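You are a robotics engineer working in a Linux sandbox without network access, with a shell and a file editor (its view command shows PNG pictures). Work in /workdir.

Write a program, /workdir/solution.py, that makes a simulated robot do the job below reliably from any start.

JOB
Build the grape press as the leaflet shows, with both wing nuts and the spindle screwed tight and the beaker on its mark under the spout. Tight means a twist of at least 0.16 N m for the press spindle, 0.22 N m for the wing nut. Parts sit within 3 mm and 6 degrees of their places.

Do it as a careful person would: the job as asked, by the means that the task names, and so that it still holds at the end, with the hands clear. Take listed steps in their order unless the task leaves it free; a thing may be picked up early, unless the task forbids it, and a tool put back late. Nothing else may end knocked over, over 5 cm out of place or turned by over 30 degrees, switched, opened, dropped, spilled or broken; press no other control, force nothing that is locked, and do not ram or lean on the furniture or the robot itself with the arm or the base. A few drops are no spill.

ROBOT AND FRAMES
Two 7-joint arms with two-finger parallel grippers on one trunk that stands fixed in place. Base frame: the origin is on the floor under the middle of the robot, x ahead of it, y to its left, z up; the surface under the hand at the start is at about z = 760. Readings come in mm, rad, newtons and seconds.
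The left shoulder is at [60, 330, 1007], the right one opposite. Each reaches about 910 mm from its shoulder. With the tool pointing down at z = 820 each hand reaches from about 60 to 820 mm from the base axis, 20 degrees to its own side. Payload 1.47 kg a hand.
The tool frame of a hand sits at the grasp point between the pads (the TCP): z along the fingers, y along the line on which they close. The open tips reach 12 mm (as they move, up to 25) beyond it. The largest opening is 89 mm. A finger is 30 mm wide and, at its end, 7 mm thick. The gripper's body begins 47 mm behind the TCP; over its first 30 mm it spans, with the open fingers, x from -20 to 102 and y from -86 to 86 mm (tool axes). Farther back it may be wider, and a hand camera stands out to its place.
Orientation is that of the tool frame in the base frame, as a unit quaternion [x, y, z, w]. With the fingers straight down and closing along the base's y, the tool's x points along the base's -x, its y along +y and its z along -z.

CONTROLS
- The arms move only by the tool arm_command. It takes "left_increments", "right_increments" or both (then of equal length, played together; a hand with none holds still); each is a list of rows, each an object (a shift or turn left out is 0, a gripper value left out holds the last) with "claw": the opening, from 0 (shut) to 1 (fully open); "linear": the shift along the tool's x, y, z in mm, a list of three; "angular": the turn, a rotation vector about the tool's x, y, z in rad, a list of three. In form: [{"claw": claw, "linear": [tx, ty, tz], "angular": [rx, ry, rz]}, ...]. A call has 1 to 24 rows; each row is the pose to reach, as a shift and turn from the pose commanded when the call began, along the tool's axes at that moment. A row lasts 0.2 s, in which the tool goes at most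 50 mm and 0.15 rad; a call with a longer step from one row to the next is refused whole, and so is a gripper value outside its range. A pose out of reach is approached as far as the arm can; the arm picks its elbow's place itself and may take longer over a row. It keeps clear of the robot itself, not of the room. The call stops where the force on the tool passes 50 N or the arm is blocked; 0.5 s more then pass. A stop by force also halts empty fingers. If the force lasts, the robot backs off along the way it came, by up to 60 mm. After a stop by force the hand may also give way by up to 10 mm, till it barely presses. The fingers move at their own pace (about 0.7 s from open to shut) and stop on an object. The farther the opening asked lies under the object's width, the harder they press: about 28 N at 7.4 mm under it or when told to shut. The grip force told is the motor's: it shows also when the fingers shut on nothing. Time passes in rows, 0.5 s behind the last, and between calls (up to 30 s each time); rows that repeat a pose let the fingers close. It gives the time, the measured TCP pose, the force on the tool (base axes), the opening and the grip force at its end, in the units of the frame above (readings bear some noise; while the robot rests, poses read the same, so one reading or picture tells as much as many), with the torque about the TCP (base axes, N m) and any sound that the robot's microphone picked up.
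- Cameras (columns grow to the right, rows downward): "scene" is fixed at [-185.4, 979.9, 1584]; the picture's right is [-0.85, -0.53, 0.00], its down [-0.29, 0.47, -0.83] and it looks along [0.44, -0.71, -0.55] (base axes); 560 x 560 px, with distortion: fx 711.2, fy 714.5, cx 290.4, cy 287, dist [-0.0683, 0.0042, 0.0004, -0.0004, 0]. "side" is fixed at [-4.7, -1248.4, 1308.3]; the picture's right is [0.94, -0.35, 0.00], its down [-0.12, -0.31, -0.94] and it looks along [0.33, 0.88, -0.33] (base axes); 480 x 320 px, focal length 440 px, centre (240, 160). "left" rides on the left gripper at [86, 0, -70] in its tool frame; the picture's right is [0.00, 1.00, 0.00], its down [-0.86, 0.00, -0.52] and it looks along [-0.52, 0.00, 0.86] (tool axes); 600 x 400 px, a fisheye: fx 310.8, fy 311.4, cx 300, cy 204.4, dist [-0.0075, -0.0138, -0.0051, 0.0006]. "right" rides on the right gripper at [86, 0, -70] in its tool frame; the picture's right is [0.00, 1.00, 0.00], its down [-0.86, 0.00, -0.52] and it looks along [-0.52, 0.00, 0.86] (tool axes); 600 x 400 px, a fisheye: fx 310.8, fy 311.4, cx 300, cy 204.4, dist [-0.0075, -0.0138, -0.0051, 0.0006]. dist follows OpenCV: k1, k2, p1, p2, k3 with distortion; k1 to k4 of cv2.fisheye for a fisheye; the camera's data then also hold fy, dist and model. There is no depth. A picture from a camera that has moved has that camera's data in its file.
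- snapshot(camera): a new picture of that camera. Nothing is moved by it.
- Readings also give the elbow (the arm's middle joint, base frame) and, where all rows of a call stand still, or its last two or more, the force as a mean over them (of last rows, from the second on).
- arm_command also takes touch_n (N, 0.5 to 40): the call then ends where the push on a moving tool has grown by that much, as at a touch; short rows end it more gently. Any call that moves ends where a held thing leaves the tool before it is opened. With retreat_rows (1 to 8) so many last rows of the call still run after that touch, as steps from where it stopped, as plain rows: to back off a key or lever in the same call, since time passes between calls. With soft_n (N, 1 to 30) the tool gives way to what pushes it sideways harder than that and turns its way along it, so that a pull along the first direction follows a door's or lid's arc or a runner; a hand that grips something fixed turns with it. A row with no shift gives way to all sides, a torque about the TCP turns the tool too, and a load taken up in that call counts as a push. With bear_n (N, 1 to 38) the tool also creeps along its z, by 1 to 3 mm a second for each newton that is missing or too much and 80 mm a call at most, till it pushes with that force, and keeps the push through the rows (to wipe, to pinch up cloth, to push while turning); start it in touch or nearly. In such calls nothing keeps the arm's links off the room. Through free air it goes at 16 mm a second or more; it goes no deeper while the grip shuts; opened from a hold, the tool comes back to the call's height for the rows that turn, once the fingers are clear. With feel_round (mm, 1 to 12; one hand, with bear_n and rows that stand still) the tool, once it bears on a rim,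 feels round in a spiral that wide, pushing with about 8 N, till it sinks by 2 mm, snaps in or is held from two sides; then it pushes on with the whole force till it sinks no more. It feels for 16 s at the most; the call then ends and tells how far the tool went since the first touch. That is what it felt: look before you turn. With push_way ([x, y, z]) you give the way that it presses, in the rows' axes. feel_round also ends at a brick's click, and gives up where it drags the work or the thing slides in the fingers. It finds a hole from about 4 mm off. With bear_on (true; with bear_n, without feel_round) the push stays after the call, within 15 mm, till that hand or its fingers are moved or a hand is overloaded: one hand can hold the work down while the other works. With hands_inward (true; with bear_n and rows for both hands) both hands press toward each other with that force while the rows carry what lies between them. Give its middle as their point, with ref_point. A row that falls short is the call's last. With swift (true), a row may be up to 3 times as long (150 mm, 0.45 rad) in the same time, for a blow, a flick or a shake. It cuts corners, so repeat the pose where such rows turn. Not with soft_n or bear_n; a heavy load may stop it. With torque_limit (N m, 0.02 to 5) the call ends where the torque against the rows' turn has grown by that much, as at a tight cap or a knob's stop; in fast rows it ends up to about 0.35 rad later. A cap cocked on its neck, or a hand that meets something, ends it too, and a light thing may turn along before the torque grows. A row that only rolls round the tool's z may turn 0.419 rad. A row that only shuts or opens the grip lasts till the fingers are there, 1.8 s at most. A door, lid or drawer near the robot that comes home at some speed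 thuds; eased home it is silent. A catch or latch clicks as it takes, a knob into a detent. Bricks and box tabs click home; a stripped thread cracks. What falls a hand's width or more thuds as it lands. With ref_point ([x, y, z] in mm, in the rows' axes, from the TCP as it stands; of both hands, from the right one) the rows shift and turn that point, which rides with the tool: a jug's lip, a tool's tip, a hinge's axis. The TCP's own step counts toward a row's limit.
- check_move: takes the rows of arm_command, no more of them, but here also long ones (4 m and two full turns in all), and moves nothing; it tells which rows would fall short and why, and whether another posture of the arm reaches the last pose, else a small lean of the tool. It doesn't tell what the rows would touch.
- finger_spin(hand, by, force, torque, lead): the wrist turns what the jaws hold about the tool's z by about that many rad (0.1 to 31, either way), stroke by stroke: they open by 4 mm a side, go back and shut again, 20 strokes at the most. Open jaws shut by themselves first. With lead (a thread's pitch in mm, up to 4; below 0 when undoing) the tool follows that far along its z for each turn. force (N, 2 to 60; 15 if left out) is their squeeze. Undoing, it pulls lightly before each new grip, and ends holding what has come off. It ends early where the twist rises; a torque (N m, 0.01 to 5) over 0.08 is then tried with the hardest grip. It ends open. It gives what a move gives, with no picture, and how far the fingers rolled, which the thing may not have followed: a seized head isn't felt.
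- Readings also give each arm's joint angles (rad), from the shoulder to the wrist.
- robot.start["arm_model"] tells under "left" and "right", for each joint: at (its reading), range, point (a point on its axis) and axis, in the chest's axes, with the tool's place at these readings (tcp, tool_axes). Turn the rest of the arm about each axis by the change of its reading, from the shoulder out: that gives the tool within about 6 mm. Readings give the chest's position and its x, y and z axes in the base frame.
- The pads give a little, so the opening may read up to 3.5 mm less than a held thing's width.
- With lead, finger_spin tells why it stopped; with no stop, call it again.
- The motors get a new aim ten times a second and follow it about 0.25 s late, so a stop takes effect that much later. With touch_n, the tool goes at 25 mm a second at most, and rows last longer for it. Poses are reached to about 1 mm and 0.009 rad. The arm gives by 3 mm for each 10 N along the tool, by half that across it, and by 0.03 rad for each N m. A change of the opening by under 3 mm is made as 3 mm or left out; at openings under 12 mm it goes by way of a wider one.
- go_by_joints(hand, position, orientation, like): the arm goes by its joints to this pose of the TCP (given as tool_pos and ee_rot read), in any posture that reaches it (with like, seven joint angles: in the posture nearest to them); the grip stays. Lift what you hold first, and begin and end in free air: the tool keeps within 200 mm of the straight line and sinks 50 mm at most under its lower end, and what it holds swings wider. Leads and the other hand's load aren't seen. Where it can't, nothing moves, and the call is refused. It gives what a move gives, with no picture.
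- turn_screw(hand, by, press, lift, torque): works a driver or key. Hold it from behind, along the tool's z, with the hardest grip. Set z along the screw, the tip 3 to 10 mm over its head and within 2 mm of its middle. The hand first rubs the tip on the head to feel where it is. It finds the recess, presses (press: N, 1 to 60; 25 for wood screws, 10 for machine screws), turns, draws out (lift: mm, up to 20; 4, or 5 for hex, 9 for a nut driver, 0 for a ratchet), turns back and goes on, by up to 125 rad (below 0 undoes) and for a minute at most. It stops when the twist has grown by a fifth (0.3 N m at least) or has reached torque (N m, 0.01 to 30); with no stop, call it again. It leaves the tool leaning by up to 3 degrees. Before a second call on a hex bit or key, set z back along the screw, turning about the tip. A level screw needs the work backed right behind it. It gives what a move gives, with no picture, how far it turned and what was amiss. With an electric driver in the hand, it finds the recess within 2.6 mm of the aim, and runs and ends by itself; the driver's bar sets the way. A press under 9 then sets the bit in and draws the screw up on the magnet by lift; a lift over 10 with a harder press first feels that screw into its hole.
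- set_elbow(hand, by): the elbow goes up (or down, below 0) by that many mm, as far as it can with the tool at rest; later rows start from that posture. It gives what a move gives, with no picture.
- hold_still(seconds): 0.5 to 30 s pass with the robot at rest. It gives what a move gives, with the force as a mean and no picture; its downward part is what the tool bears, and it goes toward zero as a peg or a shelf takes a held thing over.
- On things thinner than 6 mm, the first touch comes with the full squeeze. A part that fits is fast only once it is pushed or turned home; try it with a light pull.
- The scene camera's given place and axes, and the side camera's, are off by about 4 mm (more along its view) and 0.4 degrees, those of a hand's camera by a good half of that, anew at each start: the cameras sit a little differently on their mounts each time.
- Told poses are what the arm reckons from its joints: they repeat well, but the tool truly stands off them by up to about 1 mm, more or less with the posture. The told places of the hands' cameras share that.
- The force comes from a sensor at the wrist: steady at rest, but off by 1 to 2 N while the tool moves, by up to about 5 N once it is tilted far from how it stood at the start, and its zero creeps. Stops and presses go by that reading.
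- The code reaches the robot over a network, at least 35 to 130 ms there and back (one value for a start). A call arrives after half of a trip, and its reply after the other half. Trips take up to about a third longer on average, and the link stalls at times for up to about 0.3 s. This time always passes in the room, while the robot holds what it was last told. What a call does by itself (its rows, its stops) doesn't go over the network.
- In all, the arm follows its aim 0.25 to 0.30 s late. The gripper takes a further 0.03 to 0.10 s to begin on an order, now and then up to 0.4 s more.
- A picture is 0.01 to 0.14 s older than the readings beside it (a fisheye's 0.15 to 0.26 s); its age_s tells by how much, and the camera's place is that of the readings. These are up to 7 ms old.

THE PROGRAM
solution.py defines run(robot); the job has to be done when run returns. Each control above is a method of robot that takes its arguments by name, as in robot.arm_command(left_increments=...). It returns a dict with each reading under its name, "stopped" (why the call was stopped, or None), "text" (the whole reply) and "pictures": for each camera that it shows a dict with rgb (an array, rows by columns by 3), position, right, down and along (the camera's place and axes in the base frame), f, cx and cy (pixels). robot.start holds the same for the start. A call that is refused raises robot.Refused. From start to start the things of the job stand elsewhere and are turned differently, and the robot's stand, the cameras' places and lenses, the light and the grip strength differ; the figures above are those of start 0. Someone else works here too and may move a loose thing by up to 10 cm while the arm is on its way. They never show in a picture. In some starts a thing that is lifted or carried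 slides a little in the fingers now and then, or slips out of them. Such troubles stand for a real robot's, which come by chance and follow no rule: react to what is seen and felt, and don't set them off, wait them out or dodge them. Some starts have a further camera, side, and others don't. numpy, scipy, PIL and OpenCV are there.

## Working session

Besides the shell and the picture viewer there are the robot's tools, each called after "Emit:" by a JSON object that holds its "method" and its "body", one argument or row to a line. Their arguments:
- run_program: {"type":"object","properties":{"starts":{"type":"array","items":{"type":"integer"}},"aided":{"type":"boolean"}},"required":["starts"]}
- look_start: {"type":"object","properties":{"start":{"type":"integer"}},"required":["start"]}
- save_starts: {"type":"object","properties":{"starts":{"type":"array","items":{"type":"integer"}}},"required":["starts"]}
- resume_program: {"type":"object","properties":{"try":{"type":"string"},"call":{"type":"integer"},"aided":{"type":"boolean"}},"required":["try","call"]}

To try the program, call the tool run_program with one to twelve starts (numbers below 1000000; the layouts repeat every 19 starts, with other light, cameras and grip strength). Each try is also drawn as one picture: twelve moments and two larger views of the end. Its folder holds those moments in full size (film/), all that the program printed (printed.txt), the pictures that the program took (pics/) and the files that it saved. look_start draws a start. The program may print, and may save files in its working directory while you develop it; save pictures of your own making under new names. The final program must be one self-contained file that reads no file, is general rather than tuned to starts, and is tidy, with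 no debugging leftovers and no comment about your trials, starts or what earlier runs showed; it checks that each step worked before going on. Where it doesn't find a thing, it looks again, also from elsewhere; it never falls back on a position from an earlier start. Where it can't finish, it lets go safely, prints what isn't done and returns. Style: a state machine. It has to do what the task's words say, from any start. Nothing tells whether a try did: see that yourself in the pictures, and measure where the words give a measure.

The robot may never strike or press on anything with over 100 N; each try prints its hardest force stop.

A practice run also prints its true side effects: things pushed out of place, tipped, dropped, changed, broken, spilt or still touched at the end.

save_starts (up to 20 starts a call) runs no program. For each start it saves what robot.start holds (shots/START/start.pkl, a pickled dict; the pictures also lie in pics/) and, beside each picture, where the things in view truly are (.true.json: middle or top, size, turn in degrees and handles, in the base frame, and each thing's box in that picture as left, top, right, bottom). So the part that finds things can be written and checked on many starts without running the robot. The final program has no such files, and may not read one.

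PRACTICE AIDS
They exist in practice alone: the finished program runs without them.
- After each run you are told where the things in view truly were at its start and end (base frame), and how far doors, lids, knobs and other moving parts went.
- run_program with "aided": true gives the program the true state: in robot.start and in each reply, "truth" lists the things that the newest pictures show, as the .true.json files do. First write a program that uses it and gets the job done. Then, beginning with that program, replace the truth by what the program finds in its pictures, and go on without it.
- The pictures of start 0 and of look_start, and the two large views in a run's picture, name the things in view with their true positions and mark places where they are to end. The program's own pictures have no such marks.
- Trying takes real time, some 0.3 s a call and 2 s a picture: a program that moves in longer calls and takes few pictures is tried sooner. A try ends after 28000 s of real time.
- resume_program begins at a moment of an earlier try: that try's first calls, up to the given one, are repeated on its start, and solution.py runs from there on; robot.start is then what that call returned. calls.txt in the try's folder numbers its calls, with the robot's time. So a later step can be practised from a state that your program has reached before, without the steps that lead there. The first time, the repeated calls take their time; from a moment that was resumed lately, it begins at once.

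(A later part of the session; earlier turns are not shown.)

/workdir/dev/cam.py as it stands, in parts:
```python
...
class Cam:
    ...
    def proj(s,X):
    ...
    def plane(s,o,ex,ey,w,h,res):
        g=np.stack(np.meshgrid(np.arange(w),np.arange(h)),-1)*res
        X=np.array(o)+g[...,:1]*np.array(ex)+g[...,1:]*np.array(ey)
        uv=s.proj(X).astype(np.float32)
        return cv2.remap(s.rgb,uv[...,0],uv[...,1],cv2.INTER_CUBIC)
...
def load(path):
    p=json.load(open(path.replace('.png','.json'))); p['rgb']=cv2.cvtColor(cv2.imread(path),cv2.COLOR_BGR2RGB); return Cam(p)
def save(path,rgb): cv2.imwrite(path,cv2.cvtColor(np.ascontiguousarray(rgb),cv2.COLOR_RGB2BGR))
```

```bash
cd /workdir; cat > dev/lib1.py <<'E'
import numpy as np, cv2, pickle, math, time
from scipy.spatial.transform import Rotation as Rot
np.set_printoptions(suppress=True,precision=2,linewidth=200)
def Rdown(yaw=0.0, pitch=0.0, roll=0.0):
    R0=np.diag([-1.,1,-1])
    return Rot.from_euler('z',yaw).as_matrix()@R0@Rot.from_euler('y',pitch).as_matrix()@Rot.from_euler('x',roll).as_matrix()
class Arm:
    def __init__(s,robot,hand):
        s.r=robot; s.h=hand; s.upd(robot.start); s.cp=s.p.copy(); s.cR=s.R.copy()
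    def upd(s,rep):
        s.rep=rep
        s.p=np.array(rep[s.h+'_tool_pos'],float); s.R=Rot.from_quat(rep[s.h+'_ee_rot']).as_matrix(); s.q=np.array(rep[s.h+'_joint angles'])
        s.f=np.array(rep[s.h+'_force']); s.m=np.array(rep[s.h+'_moment']); s.gap=rep[s.h+'_finger_gap']
    def err(s): return np.r_[s.p-s.cp,np.degrees(Rot.from_matrix(s.R@s.cR.T).as_rotvec())]
    def move(s,p,R=None,claw=None,step=45.,astep=0.14,hold=0,**kw):
        R=s.cR if R is None else R
        p=np.array(p,float)
        for it in range(6):
            d=s.cR.T@(p-s.cp); rv=Rot.from_matrix(s.cR.T@R).as_rotvec()
            n=int(max(1,math.ceil(np.linalg.norm(d)/step),math.ceil(np.linalg.norm(rv)/astep)))
            rows=[]
            for i in range(1,min(n+hold,24)+1):
                k=min(i,n)/n
                r={'linear':list(map(float,d*k)),'angular':list(map(float,rv*k))}
                if claw is not None: r['claw']=claw
                rows.append(r)
            rep=s.r.arm_command(**{s.h+'_increments':rows},**kw)
            s.upd(rep)
            s.cp=s.cp+s.cR@d*k; s.cR=s.cR@Rot.from_rotvec(rv*k).as_matrix()
            if rep['stopped'] or np.linalg.norm(s.p-s.cp)>8: s.cp=s.p.copy(); s.cR=s.R.copy(); break
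            if n<=24: break
        return rep
    def still(s,t=0.5):
        s.upd(s.r.hold_still(seconds=t)); return s.rep
    def camat(s,c,Rm,**k): return s.move(np.array(c)-Rm@np.array([86,0,-70.]),Rm,**k)
OUT=[]
def snap(a,tag):
    rep=a.r.snapshot(camera=a.h)
    OUT.append((tag,rep['pictures'][a.h],a.p.copy(),a.R.copy(),a.gap))
    return rep
def dump(): pickle.dump(OUT,open('e.pkl','wb'))
E
cat > dev/e3.py <<'E'
def run(robot):
    R=Arm(robot,'right'); L=Arm(robot,'left')
    for p,yaw in (((400,-100,1100),0),((400,-100,1050),0),((400,-99,1050),0),((400,-98,1050),0),((400,-99,1050),0),((400,-100,1050),0),((401,-100,1050),0),((400,-100,1050),0),((400,-100,1050),-1.0),((400,-100,1050),-2.0),((400,-100,1050),-3.14),((400,-300,1050),-3.14),((300,-400,950),-3.14),((550,-400,950),-3.14),((400,-100,1050),-3.14)):
        R.move(p,Rdown(yaw)); e=R.err(); R.still(); e2=R.err(); R.still(2)
        print(p,yaw,e,e2,R.err(),R.q,R.rep['right_elbow'])
    print(R.rep['text'])
    # view of the right gripper from the left camera
    R.move((420,-60,1080),Rdown(-3.14))
    L.move((420,200,1150),Rdown(0))
    L.move((420,200,1150),Rdown(-1.57))
    L.camat((420,250,1130),Rdown(-1.57,-1.0),hold=1); print(L.q,L.err())
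    for yaw in (-3.14,-2.355,-1.57,-0.785,0):
        for claw in ((1,0.2,0) if yaw in(-1.57,0) else (1,)):
            R.move((420,-60,1080),Rdown(yaw),claw=claw,hold=4)
            snap(L,f'g{yaw}_{claw}'); OUT[-1]+=(R.p.copy(),R.R.copy(),R.gap)
            if yaw==0: snap(R,f'own{claw}')
    dump()
E
cat dev/lib1.py dev/e3.py > solution.py
```

```text
(no output)
```

Emit:
{"method": "run_program", "body": {
  "starts": [0],
  "aided": true
}}

```text
start 0: the program ran to its end; ended at 113 s after 70 calls; force stops 0; side effects: none; picture: runs/005_start0/film.png
truly, at the start (base frame, mm): grape press base middle [384.0, -22.0, 862.0], turned -97.0 degrees; oak stave middle [278.0, 374.0, 808.0], turned -90.0 degrees; oak stave middle [278.0, 322.0, 808.0], turned -90.0 degrees; oak stave middle [278.0, 270.0, 808.0], turned -90.0 degrees; oak stave middle [278.0, 218.0, 808.0], turned -90.0 degrees; oak stave middle [278.0, 166.0, 808.0], turned -90.0 degrees; oak stave middle [333.0, 374.0, 808.0], turned -90.0 degrees; oak stave middle [333.0, 322.0, 808.0], turned -90.0 degrees; oak stave middle [333.0, 270.0, 808.0], turned -90.0 degrees; oak stave middle [333.0, 218.0, 808.0], turned -90.0 degrees; oak stave middle [333.0, 166.0, 808.0], turned -90.0 degrees; pressing plunger middle [493.0, 340.0, 808.0], turned -90.0 degrees; press yoke middle [393.0, 270.0, 779.0], turned -90.0 degrees; lower hoop middle [325.0, -272.0, 778.0], turned -90.0 degrees; top ring middle [481.0, -272.0, 779.0], turned -90.0 degrees; juice beaker middle [488.0, -411.0, 790.0], turned -90.0 degrees
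truly, at the end (base frame, mm): grape press base middle [384.0, -22.0, 862.0], turned -97.0 degrees; oak stave middle [278.0, 374.0, 808.0], turned -90.0 degrees; oak stave middle [278.0, 322.0, 808.0], turned -90.0 degrees; oak stave middle [278.0, 270.0, 808.0], turned -90.0 degrees; oak stave middle [278.0, 218.0, 808.0], turned -90.0 degrees; oak stave middle [278.0, 166.0, 808.0], turned -90.0 degrees; oak stave middle [333.0, 374.0, 808.0], turned -90.0 degrees; oak stave middle [333.0, 322.0, 808.0], turned -90.0 degrees; oak stave middle [333.0, 270.0, 808.0], turned -90.0 degrees; oak stave middle [333.0, 218.0, 808.0], turned -90.0 degrees; oak stave middle [333.0, 166.0, 808.0], turned -90.0 degrees; pressing plunger middle [493.0, 340.0, 808.0], turned -90.0 degrees; press yoke middle [393.0, 270.0, 779.0], turned -90.0 degrees; lower hoop middle [325.0, -272.0, 778.0], turned -90.0 degrees; top ring middle [481.0, -272.0, 779.0], turned -90.0 degrees; juice beaker middle [488.0, -411.0, 790.0], turned -90.0 degrees
0.05  2.04  0.01  1.33 -2.56] [44.9, -336.1, 1304.2]
(400, -100, 1050) 0 [0.  0.1 0.2 0.  0.  0. ] [0.1 0.  0.1 0.  0.  0. ] [0.1 0.  0.1 0.  0.  0. ] [ 0.54 -0.23  0.05  2.05  0.01  1.33 -2.56] [43.9, -335.9, 1303.9]
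(400, -100, 1050) -1.0 [ 0.4  -0.4  -0.1  -0.05  0.16 -0.19] [ 0.4  -0.4  -0.1  -0.1   0.05 -0.09] [ 0.3  -0.4  -0.1  -0.1   0.05 -0.09] [ 0.44 -0.23  0.14  2.05  0.03  1.33 -1.58] [41.0, -331.1, 1303.9]
(400, -100, 1050) -2.0 [ 0.3  -0.4   0.1   0.03  0.16 -0.32] [ 0.2  -0.3   0.1   0.03  0.16 -0.16] [ 0.2  -0.3   0.1   0.03  0.16 -0.16] [ 0.34 -0.24  0.23  2.04  0.06  1.33 -0.59] [37.8, -325.3, 1304.0]
(400, -100, 1050) -3.14 [ 0.1   0.    0.2  -0.11 -0.    0.14] [ 0.1   0.    0.2  -0.11 -0.    0.02] [ 0.1   0.    0.2  -0.11 -0.    0.02] [ 0.22 -0.25  0.33  2.04  0.08  1.33  0.52] [33.0, -317.8, 1303.0]
(400, -300, 1050) -3.14 [-0.2  -0.7   0.1  -0.11  0.11  0.02] [ 0.    0.    0.1  -0.11 -0.    0.02] [ 0.    0.    0.1  -0.11 -0.    0.02] [ 0.07 -0.47  0.01  2.25  0.    1.36  0.08] [-25.0, -334.8, 1291.8]
(300, -400, 950) -3.14 [ 0.2   0.1   0.4  -0.   -0.    0.02] [ 0.4   0.3   0.6  -0.11 -0.    0.02] [ 0.4   0.3   0.6  -0.11 -0.    0.02] [-0.07 -0.81 -0.18  2.74 -0.14  1.21 -0.14] [-117.1, -328.0, 1246.1]
(550, -400, 950) -3.14 [-0.2  -0.3   0.6  -0.11 -0.    0.02] [-0.1  -0.3   0.6  -0.11 -0.    0.02] [-0.1  -0.3   0.6  -0.11 -0.    0.02] [ 0.04  0.1  -0.18  1.97  0.02  1.07 -0.16] [141.0, -337.1, 1293.1]
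(400, -100, 1050) -3.14 [ 0.   -0.9  -0.3  -0.11  0.11  0.02] [ 0.7  -0.7  -0.1  -0.11 -0.    0.02] [ 0.7  -0.7  -0.2  -0.11 -0.    0.02] [ 0.34 -0.24  0.23  2.04  0.05  1.33  0.55] [38.0, -324.8, 1303.9]
time: 81.3
left_tool_pos: [400.0, 400.6, 1086.0]
left_ee_rot: [0.0, 1.0, 0.0, 0.0]
left_force: [0.4, 0.0, -0.3]
left_mean force: [0.38, -0.07, -0.27]
left_moment: [-0.01, 0.05, 0.0]
left_finger_gap: 88.9
left_finger_force: 0.1
left_joint angles: [-0.616, -0.469, 0.314, 2.122, 0.141, 1.47, 2.793]
left_elbow: [-2.9, 266.0, 1291.0]
right_tool_pos: [400.7, -100.7, 1049.8]
right_ee_rot: [1.0, 0.001, 0.0, 0.001]
right_force: [0.2, -0.1, 0.0]
right_mean force: [0.18, -0.18, -0.03]
right_moment: [0.03, 0.03, -0.01]
right_finger_gap: 88.9
right_finger_force: 0.1
right_joint angles: [0.34, -0.237, 0.225, 2.044, 0.052, 1.33, 0.545]
right_elbow: [38.0, -324.8, 1303.9]
chest position: [-0.0, 0.1, 1006.9]
chest axes: [[1.0, 0.0, 0.0], [0.0, 1.0, 0.0], [0.0, 0.0, 1.0]]
[-0.46 -0.42  0.31  2.15  1.1   1.65  1.32] [-0.18  0.27  0.35 -0.29 -0.11 -0.08]
```

```bash
cd /workdir; head -8 runs/005_start0/printed.txt; python3 -c "
import sys; sys.path.insert(0,'dev')
from cam import *
from scipy.spatial.transform import Rotation as Rot
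o=pickle.load(open('runs/005_start0/e.pkl','rb'))
ims=[]
for x in o:
    c=Cam(x[1])
    if len(x)>5:
        P,R,g=x[5:]; n=c.p-P; i=0 if abs(n@R[:,0])<abs(n@R[:,1]) else 1
        if '2.355' in x[0] or '0.785' in x[0]: continue
        e=R[:,i]; 
        im=c.plane(P-e*120-R[:,2]*230,e,R[:,2],480,520,0.5).copy()
        for k in range(-120,121,20): cv2.line(im,(int((k+120)*2),0),(int((k+120)*2),520),(255,0,0) if k==0 else (0,120,255),1)
        for k in range(-220,31,20): cv2.line(im,(0,int((k+230)*2)),(480,int((k+230)*2)),(255,0,0) if k==0 else (0,120,255),1)
        base=c.plane(P-e*120-R[:,2]*230,e,R[:,2],480,520,0.5)
        im=(im*0.4+0.6*255*(base/255.)**0.6).astype(np.uint8)
        cv2.putText(im,f'{x[0]} {g} ax{i}',(5,15),0,0.5,(255,255,0)); ims.append(im)
ims.append(ims[0]*0)
save('pics/a.png',np.vstack([np.hstack(ims[:4]),np.hstack(ims[4:8])]))
"
```

```text
(400, -100, 1100) 0 [ 0.3  0.3  0.  -0.  -0.  -0. ] [ 0.3  0.4  0.  -0.  -0.  -0. ] [ 0.3  0.4  0.  -0.  -0.  -0. ] [ 0.54 -0.22  0.05  1.9   0.01  1.47 -2.56] [47.0, -335.0, 1303.9]
(400, -100, 1050) 0 [-0.2  0.   0.4  0.   0.   0. ] [-0.1  0.   0.3  0.   0.   0. ] [-0.1  0.   0.4  0.   0.   0. ] [ 0.54 -0.23  0.05  2.05  0.01  1.33 -2.56] [43.9, -336.1, 1304.0]
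(400, -99, 1050) 0 [-0.4  0.   0.2  0.   0.   0. ] [-0.3 -0.1  0.2  0.   0.   0. ] [-0.3 -0.1  0.2  0.   0.   0. ] [ 0.54 -0.23  0.05  2.05  0.01  1.33 -2.56] [43.9, -336.1, 1304.0]
(400, -98, 1050) 0 [ 0.5 -0.5  0.1  0.   0.   0. ] [ 0.5 -0.5  0.2  0.   0.   0. ] [ 0.5 -0.5  0.2  0.   0.   0. ] [ 0.54 -0.23  0.05  2.04  0.01  1.33 -2.56] [45.0, -335.9, 1304.0]
(400, -99, 1050) 0 [0.5 0.5 0.2 0.  0.  0. ] [0.5 0.5 0.2 0.  0.  0. ] [0.5 0.5 0.2 0.  0.  0. ] [ 0.54 -0.23  0.05  2.04  0.01  1.33 -2.56] [45.0, -335.9, 1304.0]
(400, -100, 1050) 0 [ 0.  -0.1  0.2  0.   0.   0. ] [0.  0.1 0.2 0.  0.  0. ] [0.  0.1 0.2 0.  0.  0. ] [ 0.54 -0.23  0.05  2.05  0.01  1.33 -2.56] [43.8, -335.9, 1304.0]
(401, -100, 1050) 0 [ 0.5 -0.4 -0.1  0.   0.   0. ] [ 0.4 -0.3  0.   0.   0.   0. ] [ 0.4 -0.3  0.   0.   0.   0. ] [ 0.54 -0.23  0.05  2.04  0.01  1.33 -2.56] [44.9, -336.1, 1304.2]
(400, -100, 1050) 0 [0.  0.1 0.2 0.  0.  0. ] [0.1 0.  0.1 0.  0.  0. ] [0.1 0.  0.1 0.  0.  0. ] [ 0.54 -0.23  0.05  2.05  0.01  1.33 -2.56] [43.9, -335.9, 1303.9]
```

View /workdir/pics/a.png

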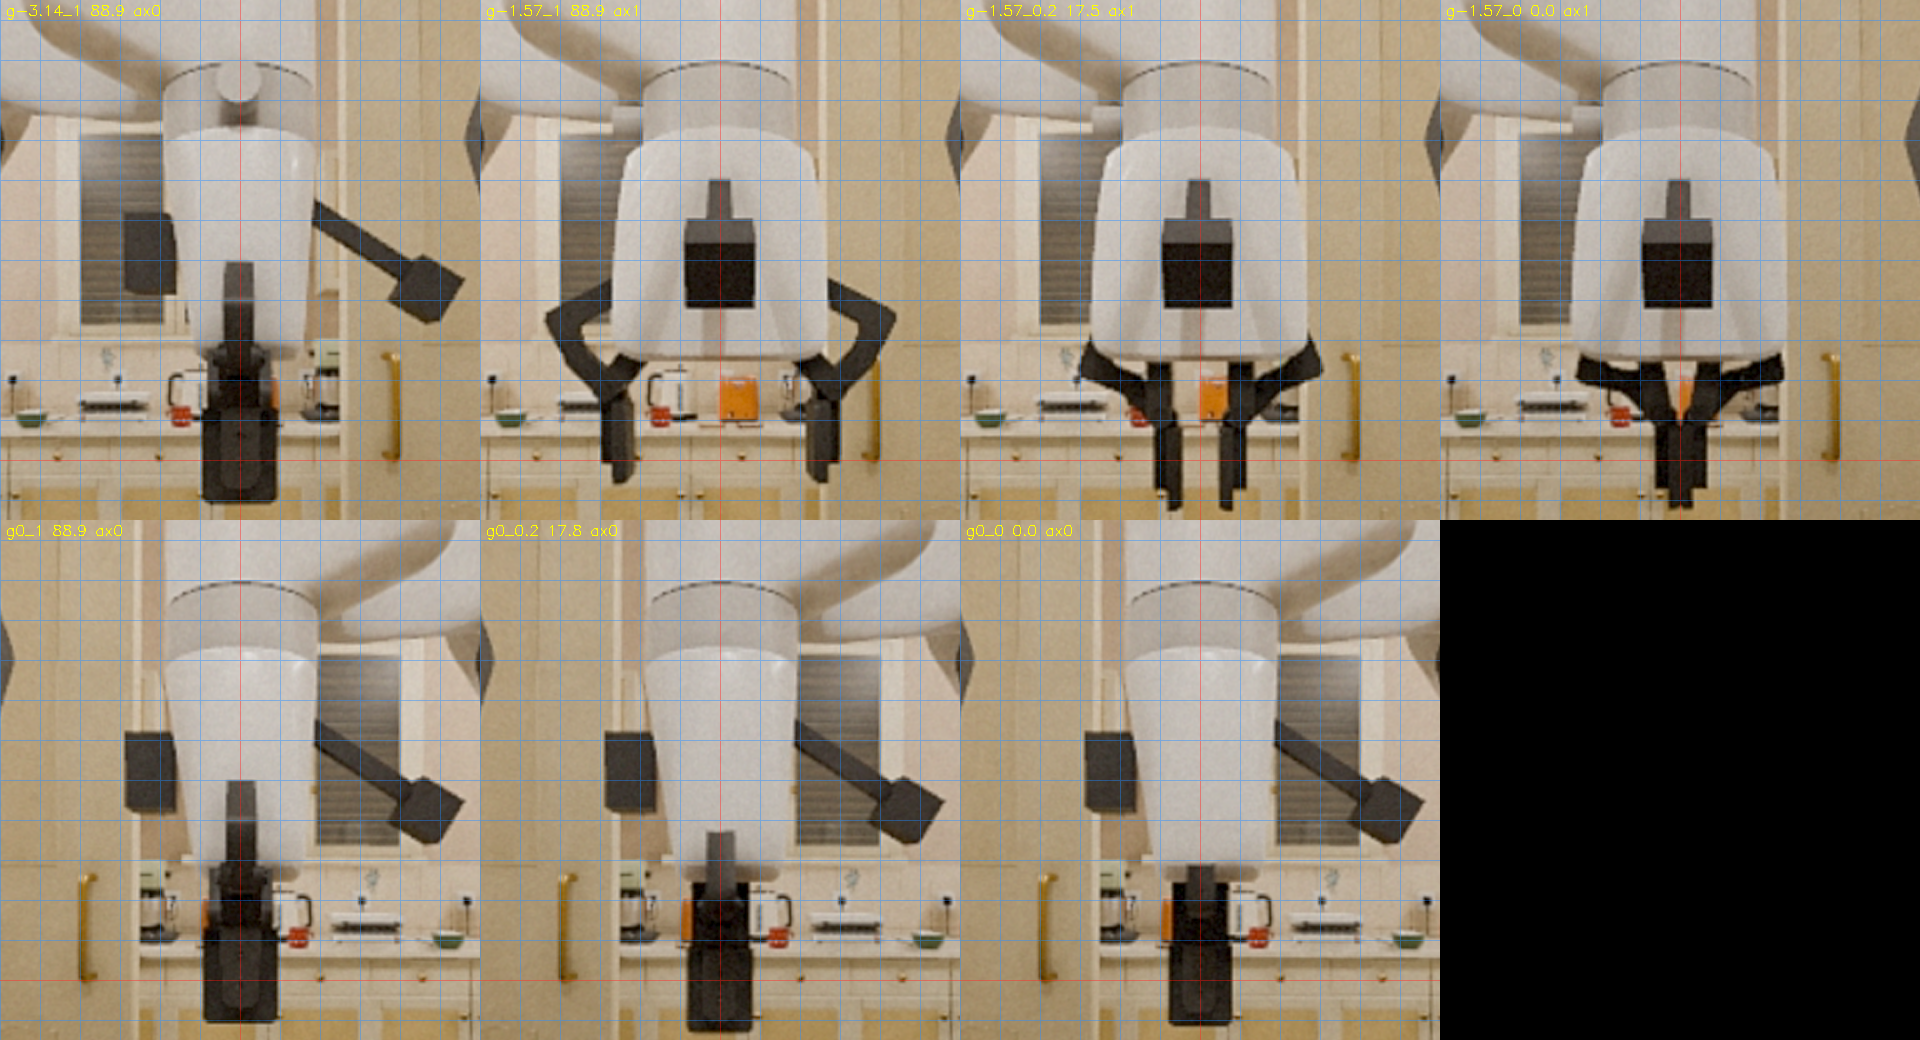

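```bash
cd /workdir; mkdir -p src; cat > src/a_geom.py <<'E'
"""Builds the grape press: staves, hoop, ring, plunger, yoke, wing nuts, spindle, beaker.

Lengths are in mm, angles in rad, poses are 4 x 4 matrices in the robot's base frame.
"""
import itertools
import math

import cv2
import numpy as np
from scipy.spatial import ConvexHull
from scipy.spatial.transform import Rotation

EX, EY, EZ = np.eye(3)
TABLE = 760.0
BOARD = 770.0


# ---------------------------------------------------------------- poses

def unit(v):
    v = np.asarray(v, float)
    return v / (np.linalg.norm(v, axis=-1, keepdims=True) + 1e-12)


def rot(vector):
    return cv2.Rodrigues(np.asarray(vector, float))[0]


def rotvec(matrix):
    return Rotation.from_matrix(matrix[:3, :3]).as_rotvec()


def pose(position=(0, 0, 0), matrix=None):
    out = np.eye(4)
    out[:3, 3] = position
    if matrix is not None:
        out[:3, :3] = matrix
    return out


def flat(x, y, z, yaw=0.0):
    return pose((x, y, z), rot(EZ * yaw))


def turn(vector):
    return pose(matrix=rot(vector))


def inv(T):
    return pose(-T[:3, :3].T @ T[:3, 3], T[:3, :3].T)


def apply(T, points):
    return np.asarray(points, float) @ T[:3, :3].T + T[:3, 3]


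def shifted(T, by):
    return pose(T[:3, 3] + by, T[:3, :3])


def yaw_of(T):
    return math.atan2(T[1, 0], T[0, 0])


def tilt_of(T):
    return math.acos(np.clip(T[2, 2], -1, 1))


def wrap(angle, period=2 * math.pi):
    return (angle + period / 2) % period - period / 2


def apart(A, B):
    """Distance and angle between two poses."""
    return np.linalg.norm(A[:3, 3] - B[:3, 3]), np.linalg.norm(rotvec(inv(A) @ B))


def frame(position, z, x):
    """The pose with this z axis whose x axis is nearest to x."""
    z = unit(z)
    y = unit(np.cross(z, x))
    return pose(position, np.column_stack([np.cross(y, z), y, z]))


def between(A, B, share):
    return pose(A[:3, 3] + share * (B[:3, 3] - A[:3, 3]), A[:3, :3] @ rot(share * rotvec(inv(A) @ B)))


def circle(radius, z=0.0, n=24, phase=0.0):
    a = phase + np.arange(n) * 2 * math.pi / n
    return np.column_stack([radius * np.cos(a), radius * np.sin(a), np.full(n, float(z))])


# ---------------------------------------------------------------- shapes

class Solid:
    """A convex body: its corners and its faces as half spaces."""

    def __init__(self, corners, planes=None):
        self.corners = np.asarray(corners, float)
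        if planes is None:
            planes = ConvexHull(self.corners).equations
            planes = planes[np.unique(planes.round(4), axis=0, return_index=True)[1]]
        self.planes = planes
        self.centre = (self.corners.min(0) + self.corners.max(0)) / 2
        self.radius = np.linalg.norm(self.corners - self.centre, axis=1).max()

    def at(self, T):
        normals = self.planes[:, :3] @ T[:3, :3].T
        return Solid(apply(T, self.corners), np.column_stack([normals, self.planes[:, 3] - normals @ T[:3, 3]]))

    def distance(self, points):
        return (points @ self.planes[:, :3].T + self.planes[:, 3]).max(-1)

    def hides(self, points, eye, grow=-0.4):
        """Which points lie behind this body as seen from the eye."""
        way = points - eye
        t = np.clip(way @ (self.centre - eye) / (way * way).sum(1), 0, 1)
        near = np.linalg.norm(eye + way * t[:, None] - self.centre, axis=1) < self.radius + max(grow, 0)
        if near.any():
            start = self.planes[:, :3] @ eye + self.planes[:, 3] - grow
            slope = way[near] @ self.planes[:, :3].T
            t = -start / np.where(np.abs(slope) < 1e-9, 1e-9, slope)
            enter = np.where(slope < -1e-9, t, 0).max(1)
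            leave = np.where(slope > -1e-9, t, 1).min(1)
            near[near] = np.maximum(enter, 0) < np.minimum(leave, 1)
        return near


def block(x0, x1, y0, y1, z0, z1):
    return Solid(list(itertools.product((x0, x1), (y0, y1), (z0, z1))))


def drum(radius, z0, z1, top=None, n=16):
    return Solid(np.vstack([circle(radius, z0, n), circle(top or radius, z1, n)]))


class Shape:
    """What a thing looks like (points on its edges) and the room it takes (convex solids).

    An edge row holds: point, direction, the normals of the two faces that meet there, and
    whether the faces blend, so that the edge shows only as an outline.
    """

    def __init__(self, step=3.0):
        self.step = step
        self.edges = np.zeros((0, 13))
        self.solids = []

    def add(self, points, ways, n1, n2, smooth=False):
        points = np.atleast_2d(points)
        columns = [np.broadcast_to(unit(v), points.shape) for v in (ways, n1, n2)]
        rows = np.hstack([points, *columns, np.full((len(points), 1), float(smooth))])
        self.edges = np.vstack([self.edges, rows])
        return self

    def line(self, a, b, n1=EZ, n2=EZ, smooth=False):
        a, b = np.array(a, float), np.array(b, float)
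        n = max(2, round(np.linalg.norm(b - a) / self.step))
        return self.add(a + np.outer((np.arange(n) + 0.5) / n, b - a), b - a, n1, n2, smooth)

    def outline(self, corners):
        for a, b in zip(corners, np.roll(corners, -1, 0)):
            self.line(a, b)
        return self

    def rim(self, radius, z, up=1, out=1, at=(0, 0, 0)):
        """A circular edge between a level face (up: 1 or -1) and a wall (out: 1, -1, or 0 for none)."""
        radial = circle(1, 0, max(16, 4 * round(1.6 * radius / self.step)))
        wall = radial * out if out else EZ * up
        return self.add(radial * radius + EZ * z + at, np.cross(EZ, radial), EZ * up, wall)

    def wall(self, radius, z0, z1, top=None, at=(0, 0, 0), n=48):
        top = top or radius
        lean = EZ * (radius - top) / (z1 - z0)
        sides = [circle(1, 0, n, s * math.pi / n) + lean for s in (-1, 1)]
        low, high = circle(radius, z0, n) + at, circle(top, z1, n) + at
        count = max(2, round((z1 - z0) / self.step))
        for share in (np.arange(count) + 0.5) / count:
            self.add(low + share * (high - low), high - low, *sides, smooth=True)
        return self

    def cylinder(self, radius, z0, z1, at=(0, 0, 0), ends=(True, True)):
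        self.wall(radius, z0, z1, at=at)
        for z, up, wanted in zip((z0, z1), (-1, 1), ends):
            if wanted:
                self.rim(radius, z, up, at=at)
        return self.fill(drum(radius, z0, z1).at(pose(at)))

    def prism(self, corners, z0, z1, T=np.eye(4), foot=True):
        """A convex polygon (anticlockwise), drawn out along z and placed at T."""
        low, high = [np.column_stack([corners, np.full(len(corners), z)]) for z in (z0, z1)]
        normals = unit(np.cross(np.roll(low, -1, 0) - low, EZ))
        part = Shape(self.step)
        for i, normal in enumerate(normals):
            j = (i + 1) % len(low)
            part.line(high[i], high[j], EZ, normal).line(low[j], high[j], normal, normals[j])
            if foot:
                part.line(low[i], low[j], -EZ, normal)
        return self.join(part.fill(Solid(np.vstack([low, high]))), T)

    def box(self, x0, x1, y0, y1, z0, z1, foot=True):
        return self.prism([(x0, y0), (x1, y0), (x1, y1), (x0, y1)], z0, z1, foot=foot)

    def fill(self, *solids):
        self.solids += solids
        return self

    def join(self, other, T=np.eye(4)):
        rows = other.edges.copy()
        rows[:, :3] = apply(T, rows[:, :3])
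        for i in (3, 6, 9):
            rows[:, i:i + 3] = rows[:, i:i + 3] @ T[:3, :3].T
        self.edges = np.vstack([self.edges, rows])
        return self.fill(*self.bodies(T, other))

    def bodies(self, T, other=None):
        return [s.at(T) for s in (other or self).solids]

    def seen_from(self, eye):
        """The edge rows that face an eye given in the shape's own frame."""
        sight = unit(eye - self.edges[:, :3])
        a, b = (self.edges[:, 6:9] * sight).sum(1), (self.edges[:, 9:12] * sight).sum(1)
        rows = self.edges[np.where(self.edges[:, 12] > 0, a * b < 0, np.maximum(a, b) > 0.02)]
        for solid in self.solids:
            rows = rows[~solid.hides(rows[:, :3], eye)]
        return rows
E
cat > dev/meas.py <<'E'
import sys; sys.path.insert(0,'dev')
exec(open('src/a_geom.py').read())
from cam import Cam,save,pickle
from scipy.optimize import least_squares
import copy
np.set_printoptions(suppress=True,precision=2,linewidth=200)
_a=np.arctan2(0.517,0.856)
M0=np.array([[0,1,0],[-np.cos(_a),0,-np.sin(_a)],[-np.sin(_a),0,np.cos(_a)]])
def corr(c,m):
    c=copy.copy(c); Rt=c.M.T@M0
    c.p=c.p+Rt@m[:3]; c.M=M0@(Rt@rot(np.array(m[3:6])/100)).T; return c
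def fingers(c,gap=89):
    Rt=c.M.T@M0; T=pose(c.p-Rt@[86,0,-70],Rt); tip=24-13*(gap/89)**2
    return [block(-17,17,gap/2-2,gap/2+16,tip-46,tip+2).at(T),block(-17,17,-gap/2-16,-gap/2+2,tip-46,tip+2).at(T),block(-30,18,gap/2-15,90,-80,tip-38).at(T),block(-30,18,-90,-gap/2+15,-80,tip-38).at(T),block(-30,30,-55,55,-150,-47).at(T)]
def search(c,P,W,reach):
    if not hasattr(c,'g'): c.g=cv2.GaussianBlur(np.sqrt(c.rgb.astype(np.float32)+8),(0,0),0.6)
    uv=c.proj(P); t=unit(c.proj(P+W*.5)-uv); n=np.column_stack([-t[:,1],t[:,0]])
    s=np.arange(-reach-1,reach+1.01,0.25)
    pr=0
    for k in (-1.,0,1.):
        q=(uv[:,None]+n[:,None]*s[None,:,None]+t[:,None]*k).astype(np.float32)
        pr=pr+cv2.remap(c.g,q[...,0],q[...,1],cv2.INTER_LINEAR)/3
    g=np.linalg.norm(pr[:,6:]-pr[:,:-6],axis=2); s=s[3:-3]
    pk=(g[:,1:-1]>=g[:,2:])&(g[:,1:-1]>g[:,:-2])
    sc=np.where(pk,g[:,1:-1],0)*np.exp(-.5*(s[1:-1]/reach)**2*2)
    i=sc.argmax(1)+1; r=np.arange(len(i))
    d=s[i]+0.25*0.5*(g[r,i-1]-g[r,i+1])/np.minimum(g[r,i-1]-2*g[r,i]+g[r,i+1],-1e-6)
    w=np.clip((g[r,i]-0.25)/1.0,0,1)*(sc.max(1)>0)
    ok=(uv[:,0]>8)&(uv[:,0]<592)&(uv[:,1]>5)&(uv[:,1]<395)&(np.hypot(uv[:,0]-300,uv[:,1]-204)<310)
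    return uv+n*np.clip(d,-reach,reach)[:,None],n,w*ok
def mfit(build,par,free,cams,reaches=(6,4,3,2,2),mount=None,fitm=False,occ=(),gap=89):
    par=dict(par); m=np.zeros(6) if mount is None else np.array(mount,float)
    for reach in reaches:
        sh=build(par); E=sh.edges; obs=[]
        J=[]
        for k in free:
            p2=dict(par); p2[k]+=1e-3; E2=build(p2).edges
            J.append((E2[:,:3]-E[:,:3])/1e-3 if len(E2)==len(E) else E[:,:3]*0)
        J=np.array(J).reshape(len(free),len(E),3)
        sh.edges=np.hstack([E,np.arange(len(E))[:,None]])
        for c0 in cams:
            if not hasattr(c0,'g'): c0.g=cv2.GaussianBlur(np.sqrt(c0.rgb.astype(np.float32)+8),(0,0),0.6)
            c=corr(c0,m); rows=sh.seen_from(c.p)
            for s in fingers(c,gap)+list(occ): rows=rows[~s.hides(rows[:,:3],c.p,0)]
            if not len(rows): continue
            tg,n,w=search(c,rows[:,:3],rows[:,3:6],reach); k=w>0
            obs.append((c0,rows[k,13].astype(int),tg[k],n[k],w[k]))
        def res(x):
            P=E[:,:3]+np.tensordot(x[:len(free)],J,1); mm=m+x[len(free):] if fitm else m
            return np.concatenate([w*((corr(c,mm).proj(P[i])-tg)*n).sum(1) for c,i,tg,n,w in obs]+[x*0.02])
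        r=least_squares(res,np.zeros(len(free)+6*fitm),loss='cauchy',f_scale=reach/4)
        for k,v in zip(free,r.x): par[k]+=v
        if fitm: m=m+r.x[len(free):]
    print({k:round(float(par[k]),2) for k in free},'mount',m,'med',np.median(abs(r.fun)).round(2),len(r.fun))
    return par,m
def show(sh,cams,m,path='pics/a.png',size=600,cols=3,pad=15,gamma=0.7,dots=True):
    ims=[]
    for c0 in cams:
        c=corr(c0,m); rows=sh.seen_from(c.p); uv=c.proj(rows[:,:3])
        lo=np.maximum(uv.min(0)-pad,0); hi=np.minimum(uv.max(0)+pad,[600,400]); s=size/max(hi-lo); mid=(lo+hi)/2
        A=np.array([[s,0,size/2-s*mid[0]],[0,s,size/2-s*mid[1]]])
        im=cv2.warpAffine((255*(c.rgb/255.)**gamma).astype(np.uint8),A,(size,size),flags=cv2.INTER_CUBIC)
        if dots:
          for u in uv@A[:,:2].T+A[:,2]: cv2.circle(im,tuple(np.round(u*8).astype(int)),8,(0,255,255),-1,cv2.LINE_AA,3)
        ims.append(im)
    while len(ims)%cols: ims.append(ims[0]*0)
    save(path,np.vstack([np.hstack(ims[i:i+cols]) for i in range(0,len(ims),cols)]))
E
cat > dev/m3.py <<'E'
exec(open('dev/meas.py').read())
o=pickle.load(open('runs/004_start0/e.pkl','rb'))
C={x[0]:Cam(x[1]) for x in o}
def press(p):
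    s=Shape(4)
    for k in range(10):
        s.join(Shape(4).outline([(p['si'],-p['sw'],p['pz']),(p['so'],-p['sw'],p['pz']),(p['so'],p['sw'],p['pz']),(p['si'],p['sw'],p['pz'])]),turn(EZ*k*math.pi/5))
    s.rim(p['pr'],p['pz']); s.rim(p['ro'],p['rz']); s.rim(p['ri'],p['rz'],1,-1)
    s.fill(drum(84,812,822,n=32))
    s.rim(p['m1'],p['bz'],1,0,(p['mx'],0,0)); s.rim(p['m2'],p['bz'],1,0,(p['mx'],0,0))
    s.box(p['b0'],p['b1'],-118,118,760,p['bz'],foot=False)
    for y in (-1,1):
        s.cylinder(p['r1'],780,p['sh'],(0,y*p['ry'],0),(0,1)); s.cylinder(p['r2'],p['sh'],p['top'],(0,y*p['ry'],0),(0,1))
    s.line((p['sx'],-p['sy'],p['sz']),(-90,-p['sy'],p['sz'])); s.line((p['sx'],p['sy'],p['sz']),(-90,p['sy'],p['sz']))
    return Shape().join(s,flat(p['x'],p['y'],0,math.radians(p['a'])))
p=dict(x=411.3,y=-23.7,a=-7,si=49.5,so=60.5,sw=14.7,pz=834,pr=70,ro=87,ri=83,rz=828,m1=24,m2=26,bz=770,mx=-118,b0=-148,b1=92,r1=7,r2=4.5,sh=932,top=962,ry=100,sx=-107,sy=9,sz=822)
cams=[C[k] for k in('p0','p1','p2','p3','p4','r1','r0')]
p,m=mfit(press,p,['x','y','a','pz'],cams,fitm=True,reaches=(5,4,3))
p,m=mfit(press,p,list(p),cams,mount=m,fitm=True,reaches=(4,3,2,2,1.5))
show(press(p),cams[:4],m,size=900,cols=2)
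E
python3 dev/m3.py
```

```text
{'x': 412.95, 'y': -23.93, 'a': -7.66, 'pz': 833.58} mount [-0.51  1.05 -1.9   0.14 -0.11  0.7 ] med 0.48 5131
{'x': 412.99, 'y': -24.23, 'a': -7.55, 'si': 51.54, 'so': 60.83, 'sw': 14.28, 'pz': 833.59, 'pr': 70.35, 'ro': 86.2, 'ri': 82.95, 'rz': 828.58, 'm1': 24.98, 'm2': 24.98, 'bz': 770.0, 'mx': -117.65, 'b0': -150.18, 'b1': 89.7, 'r1': 6.76, 'r2': 3.86, 'sh': 931.66, 'top': 962.58, 'ry': 100.32, 'sx': -95.93, 'sy': 10.16, 'sz': 823.46} mount [-0.48 -0.19 -2.29 -0.13 -0.05  0.43] med 0.21 4904
```

View /workdir/pics/a.png

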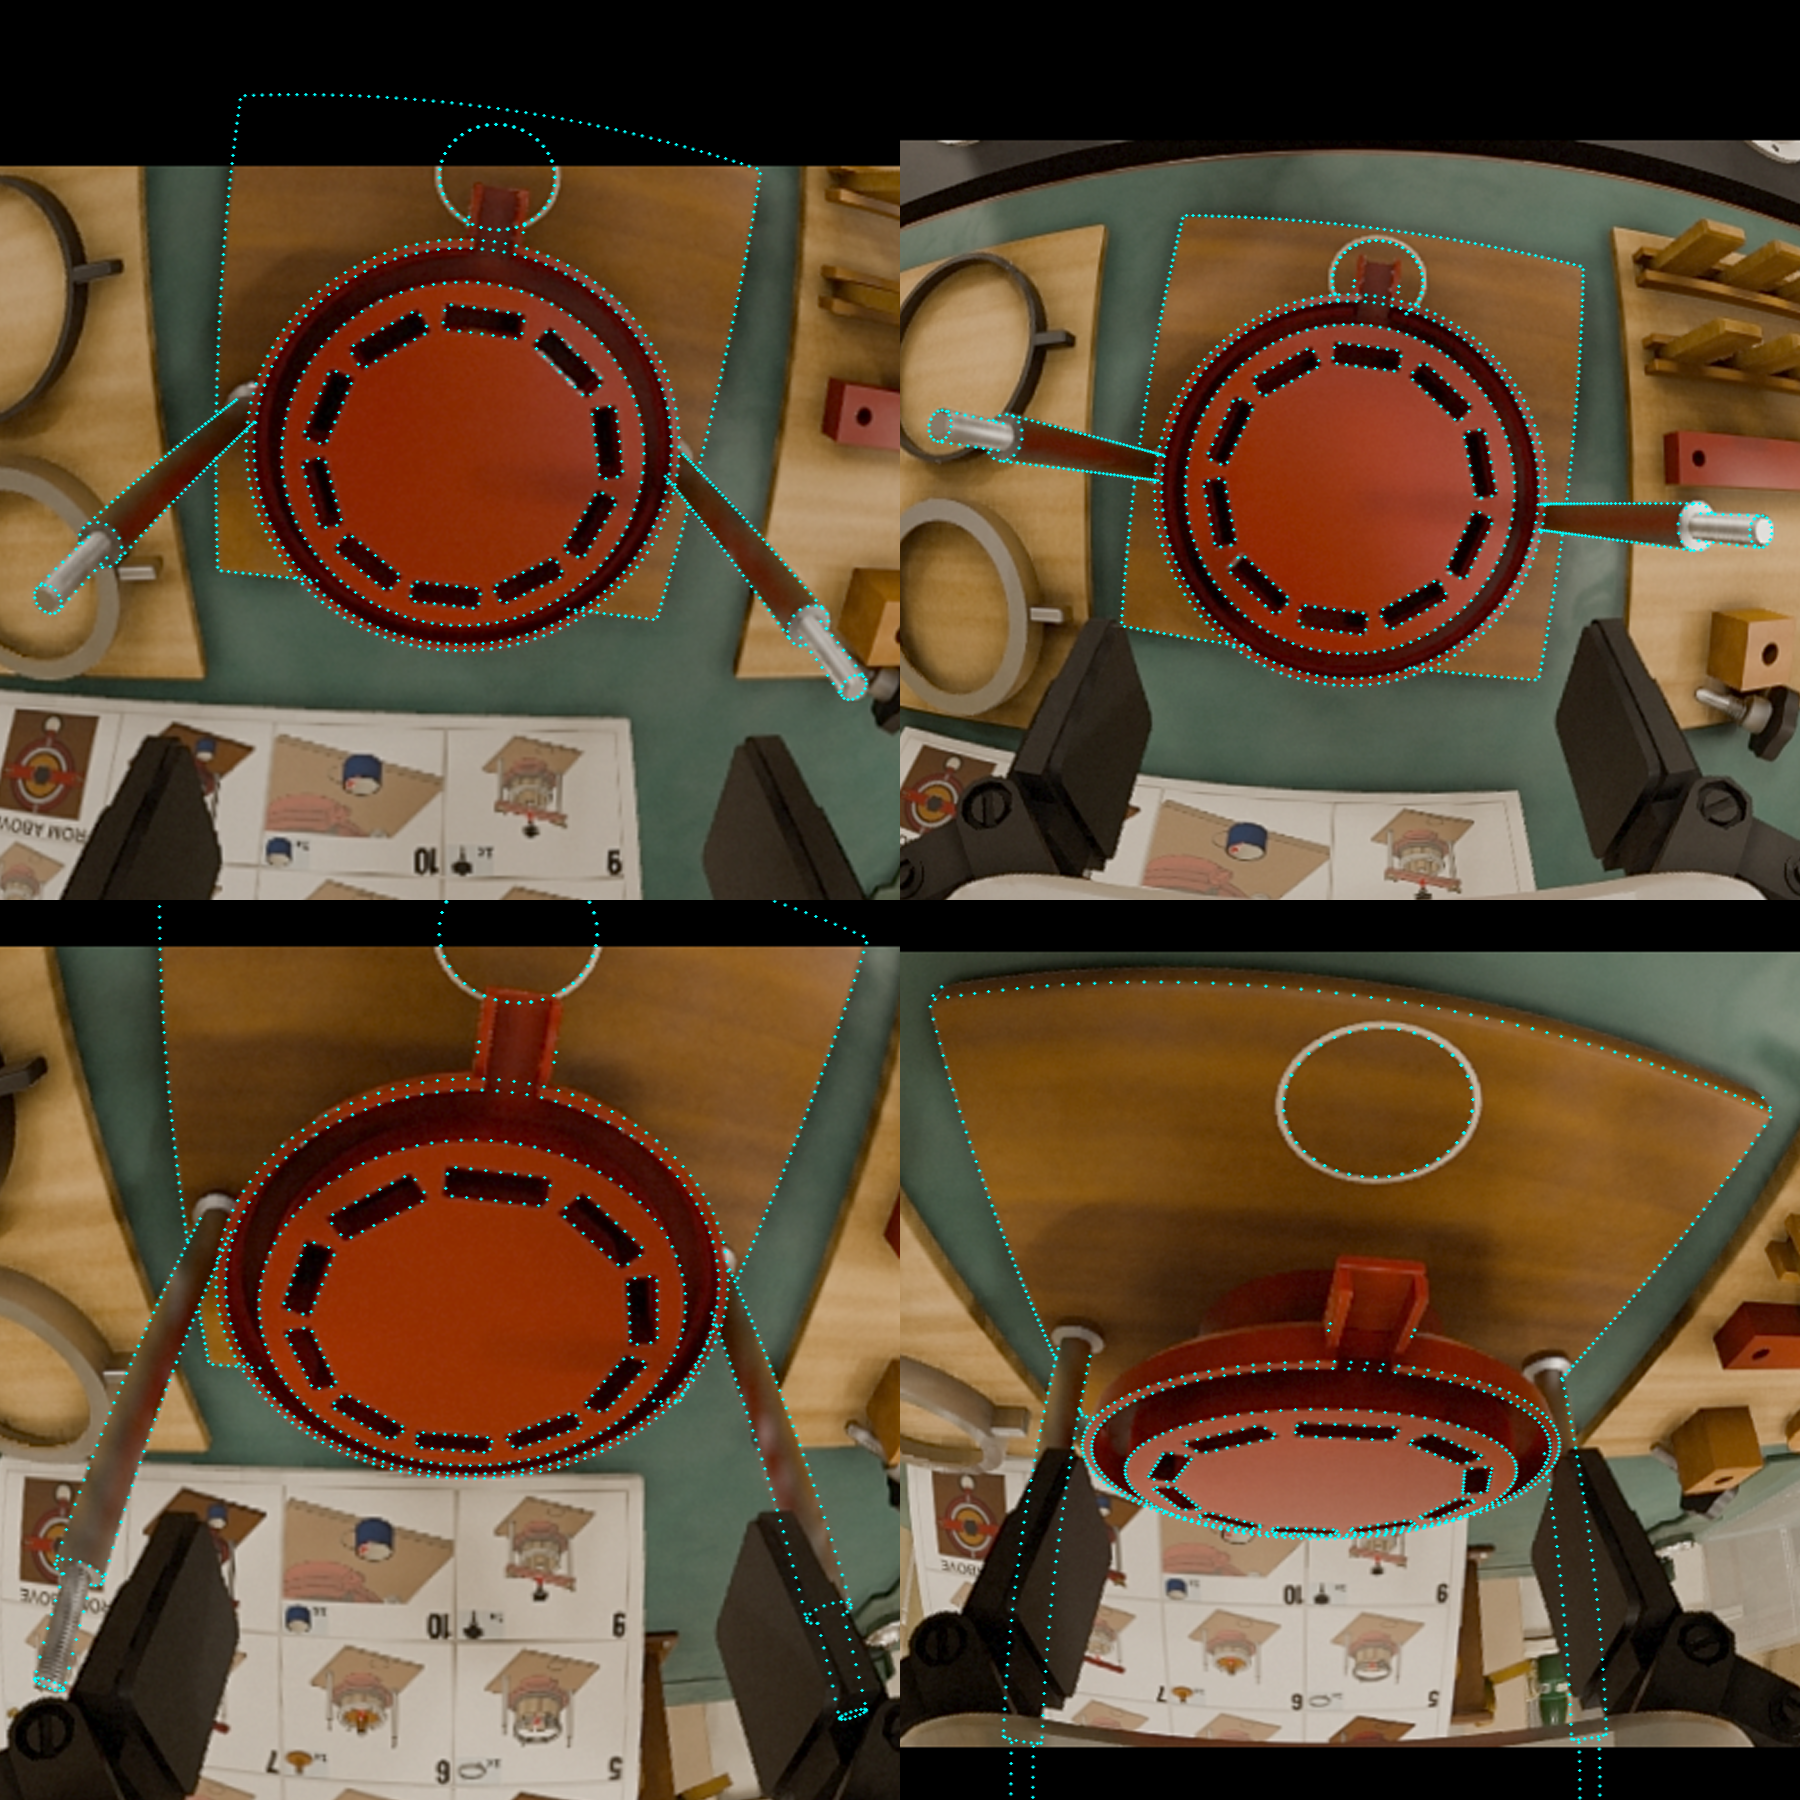

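```bash
cd /workdir; cat > dev/m4.py <<'E'
exec(open('dev/meas.py').read())
o=pickle.load(open('runs/004_start0/e.pkl','rb'))
C={x[0]:Cam(x[1]) for x in o}
m=np.array([-0.48,-0.19,-2.29,-0.13,-0.05,0.43])
def hoop(p):
    s=Shape(3)
    s.rim(p['ro'],p['h']).rim(p['ro'],p['z0'],-1).rim(p['ri'],p['h2'],1,-1).rim(p['ri'],p['z1'],-1,-1)
    for k in range(24):
        s.fill(block(p['ri']+.3,p['ro']-.8,-8.2,8.2,p['z1'],p['h']).at(turn(EZ*k*math.pi/12)))
    for k in (0,1): s.join(Shape(2).box(p['ro'],p['tx'],-p['tw'],p['tw'],p['t0'],p['t1']),turn(EZ*k*math.pi))
    return Shape().join(s,flat(p['x'],p['y'],770,math.radians(p['a'])))
p=dict(x=323,y=-271,a=-90,ro=67,ri=61.5,h=12,h2=12,z0=0,z1=0,tx=88,tw=3,t0=0,t1=16)
cams=[C[k] for k in('r0','r3','n0','n1','n2','p3','p4')]
p,m1=mfit(hoop,p,['x','y','a'],cams,mount=m,reaches=(5,4,3))
p,m1=mfit(hoop,p,list(p),cams,mount=m,fitm=True,reaches=(4,3,2,2,1.5))
show(hoop(p),cams[:3],m1,size=620,cols=3)
a=cv2.imread('pics/a.png')
p=dict(x=479,y=-271,a=-90,ro=67,ri=54,h=16,h2=16,z0=0,z1=13,tx=88,tw=3,t0=0,t1=19)
cams=[C[k] for k in('r1','r2','n0','n1','p3','p4','p2')]
p,m1=mfit(hoop,p,['x','y','a'],cams,mount=m,reaches=(5,4,3))
p,m1=mfit(hoop,p,list(p),cams,mount=m,fitm=True,reaches=(4,3,2,2,1.5))
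show(hoop(p),[cams[i] for i in (0,1,4)],m1,size=620,cols=3)
cv2.imwrite('pics/a.png',np.vstack([a,cv2.imread('pics/a.png')]))
ims=[]
for k,(u,v) in (('n0',(315,140)),('n1',(322,170)),('n2',(350,190)),('n3',(243,175)),('n0',(280,240)),('n1',(278,255)),('n2',(250,250)),('n3',(370,200)),('s0',(335,225)),('s1',(345,260)),('s2',(320,140)),('p2',(497,230))):
    ims.append(cv2.resize((255*(C[k].rgb[v-75:v+75,u-75:u+75]/255.)**.7).astype(np.uint8),None,fx=3,fy=3,interpolation=cv2.INTER_CUBIC))
save('pics/b.png',np.vstack([np.hstack(ims[i:i+4]) for i in (0,4,8)]))
E
python3 dev/m4.py
```

```text
{'x': 324.1, 'y': -270.61, 'a': -89.52} mount [-0.48 -0.19 -2.29 -0.13 -0.05  0.43] med 1.0 1822
{'x': 324.07, 'y': -271.87, 'a': -90.01, 'ro': 67.2, 'ri': 64.23, 'h': 16.91, 'h2': 1.72, 'z0': 1.12, 'z1': 1.72, 'tx': 87.43, 'tw': 3.91, 't0': 1.72, 't1': 15.94} mount [-0.61 -1.4  -3.21 -0.03 -0.07 -0.05] med 0.17 1791
{'x': 480.27, 'y': -271.51, 'a': -90.14} mount [-0.48 -0.19 -2.29 -0.13 -0.05  0.43] med 0.74 2173
{'x': 479.71, 'y': -271.23, 'a': -90.04, 'ro': 66.35, 'ri': 54.14, 'h': 18.23, 'h2': 15.42, 'z0': -1.18, 'z1': 15.41, 'tx': 87.56, 'tw': 3.44, 't0': -0.4, 't1': 13.59} mount [-0.73  0.88 -1.66  0.31  0.09  0.32] med 0.21 1983
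```

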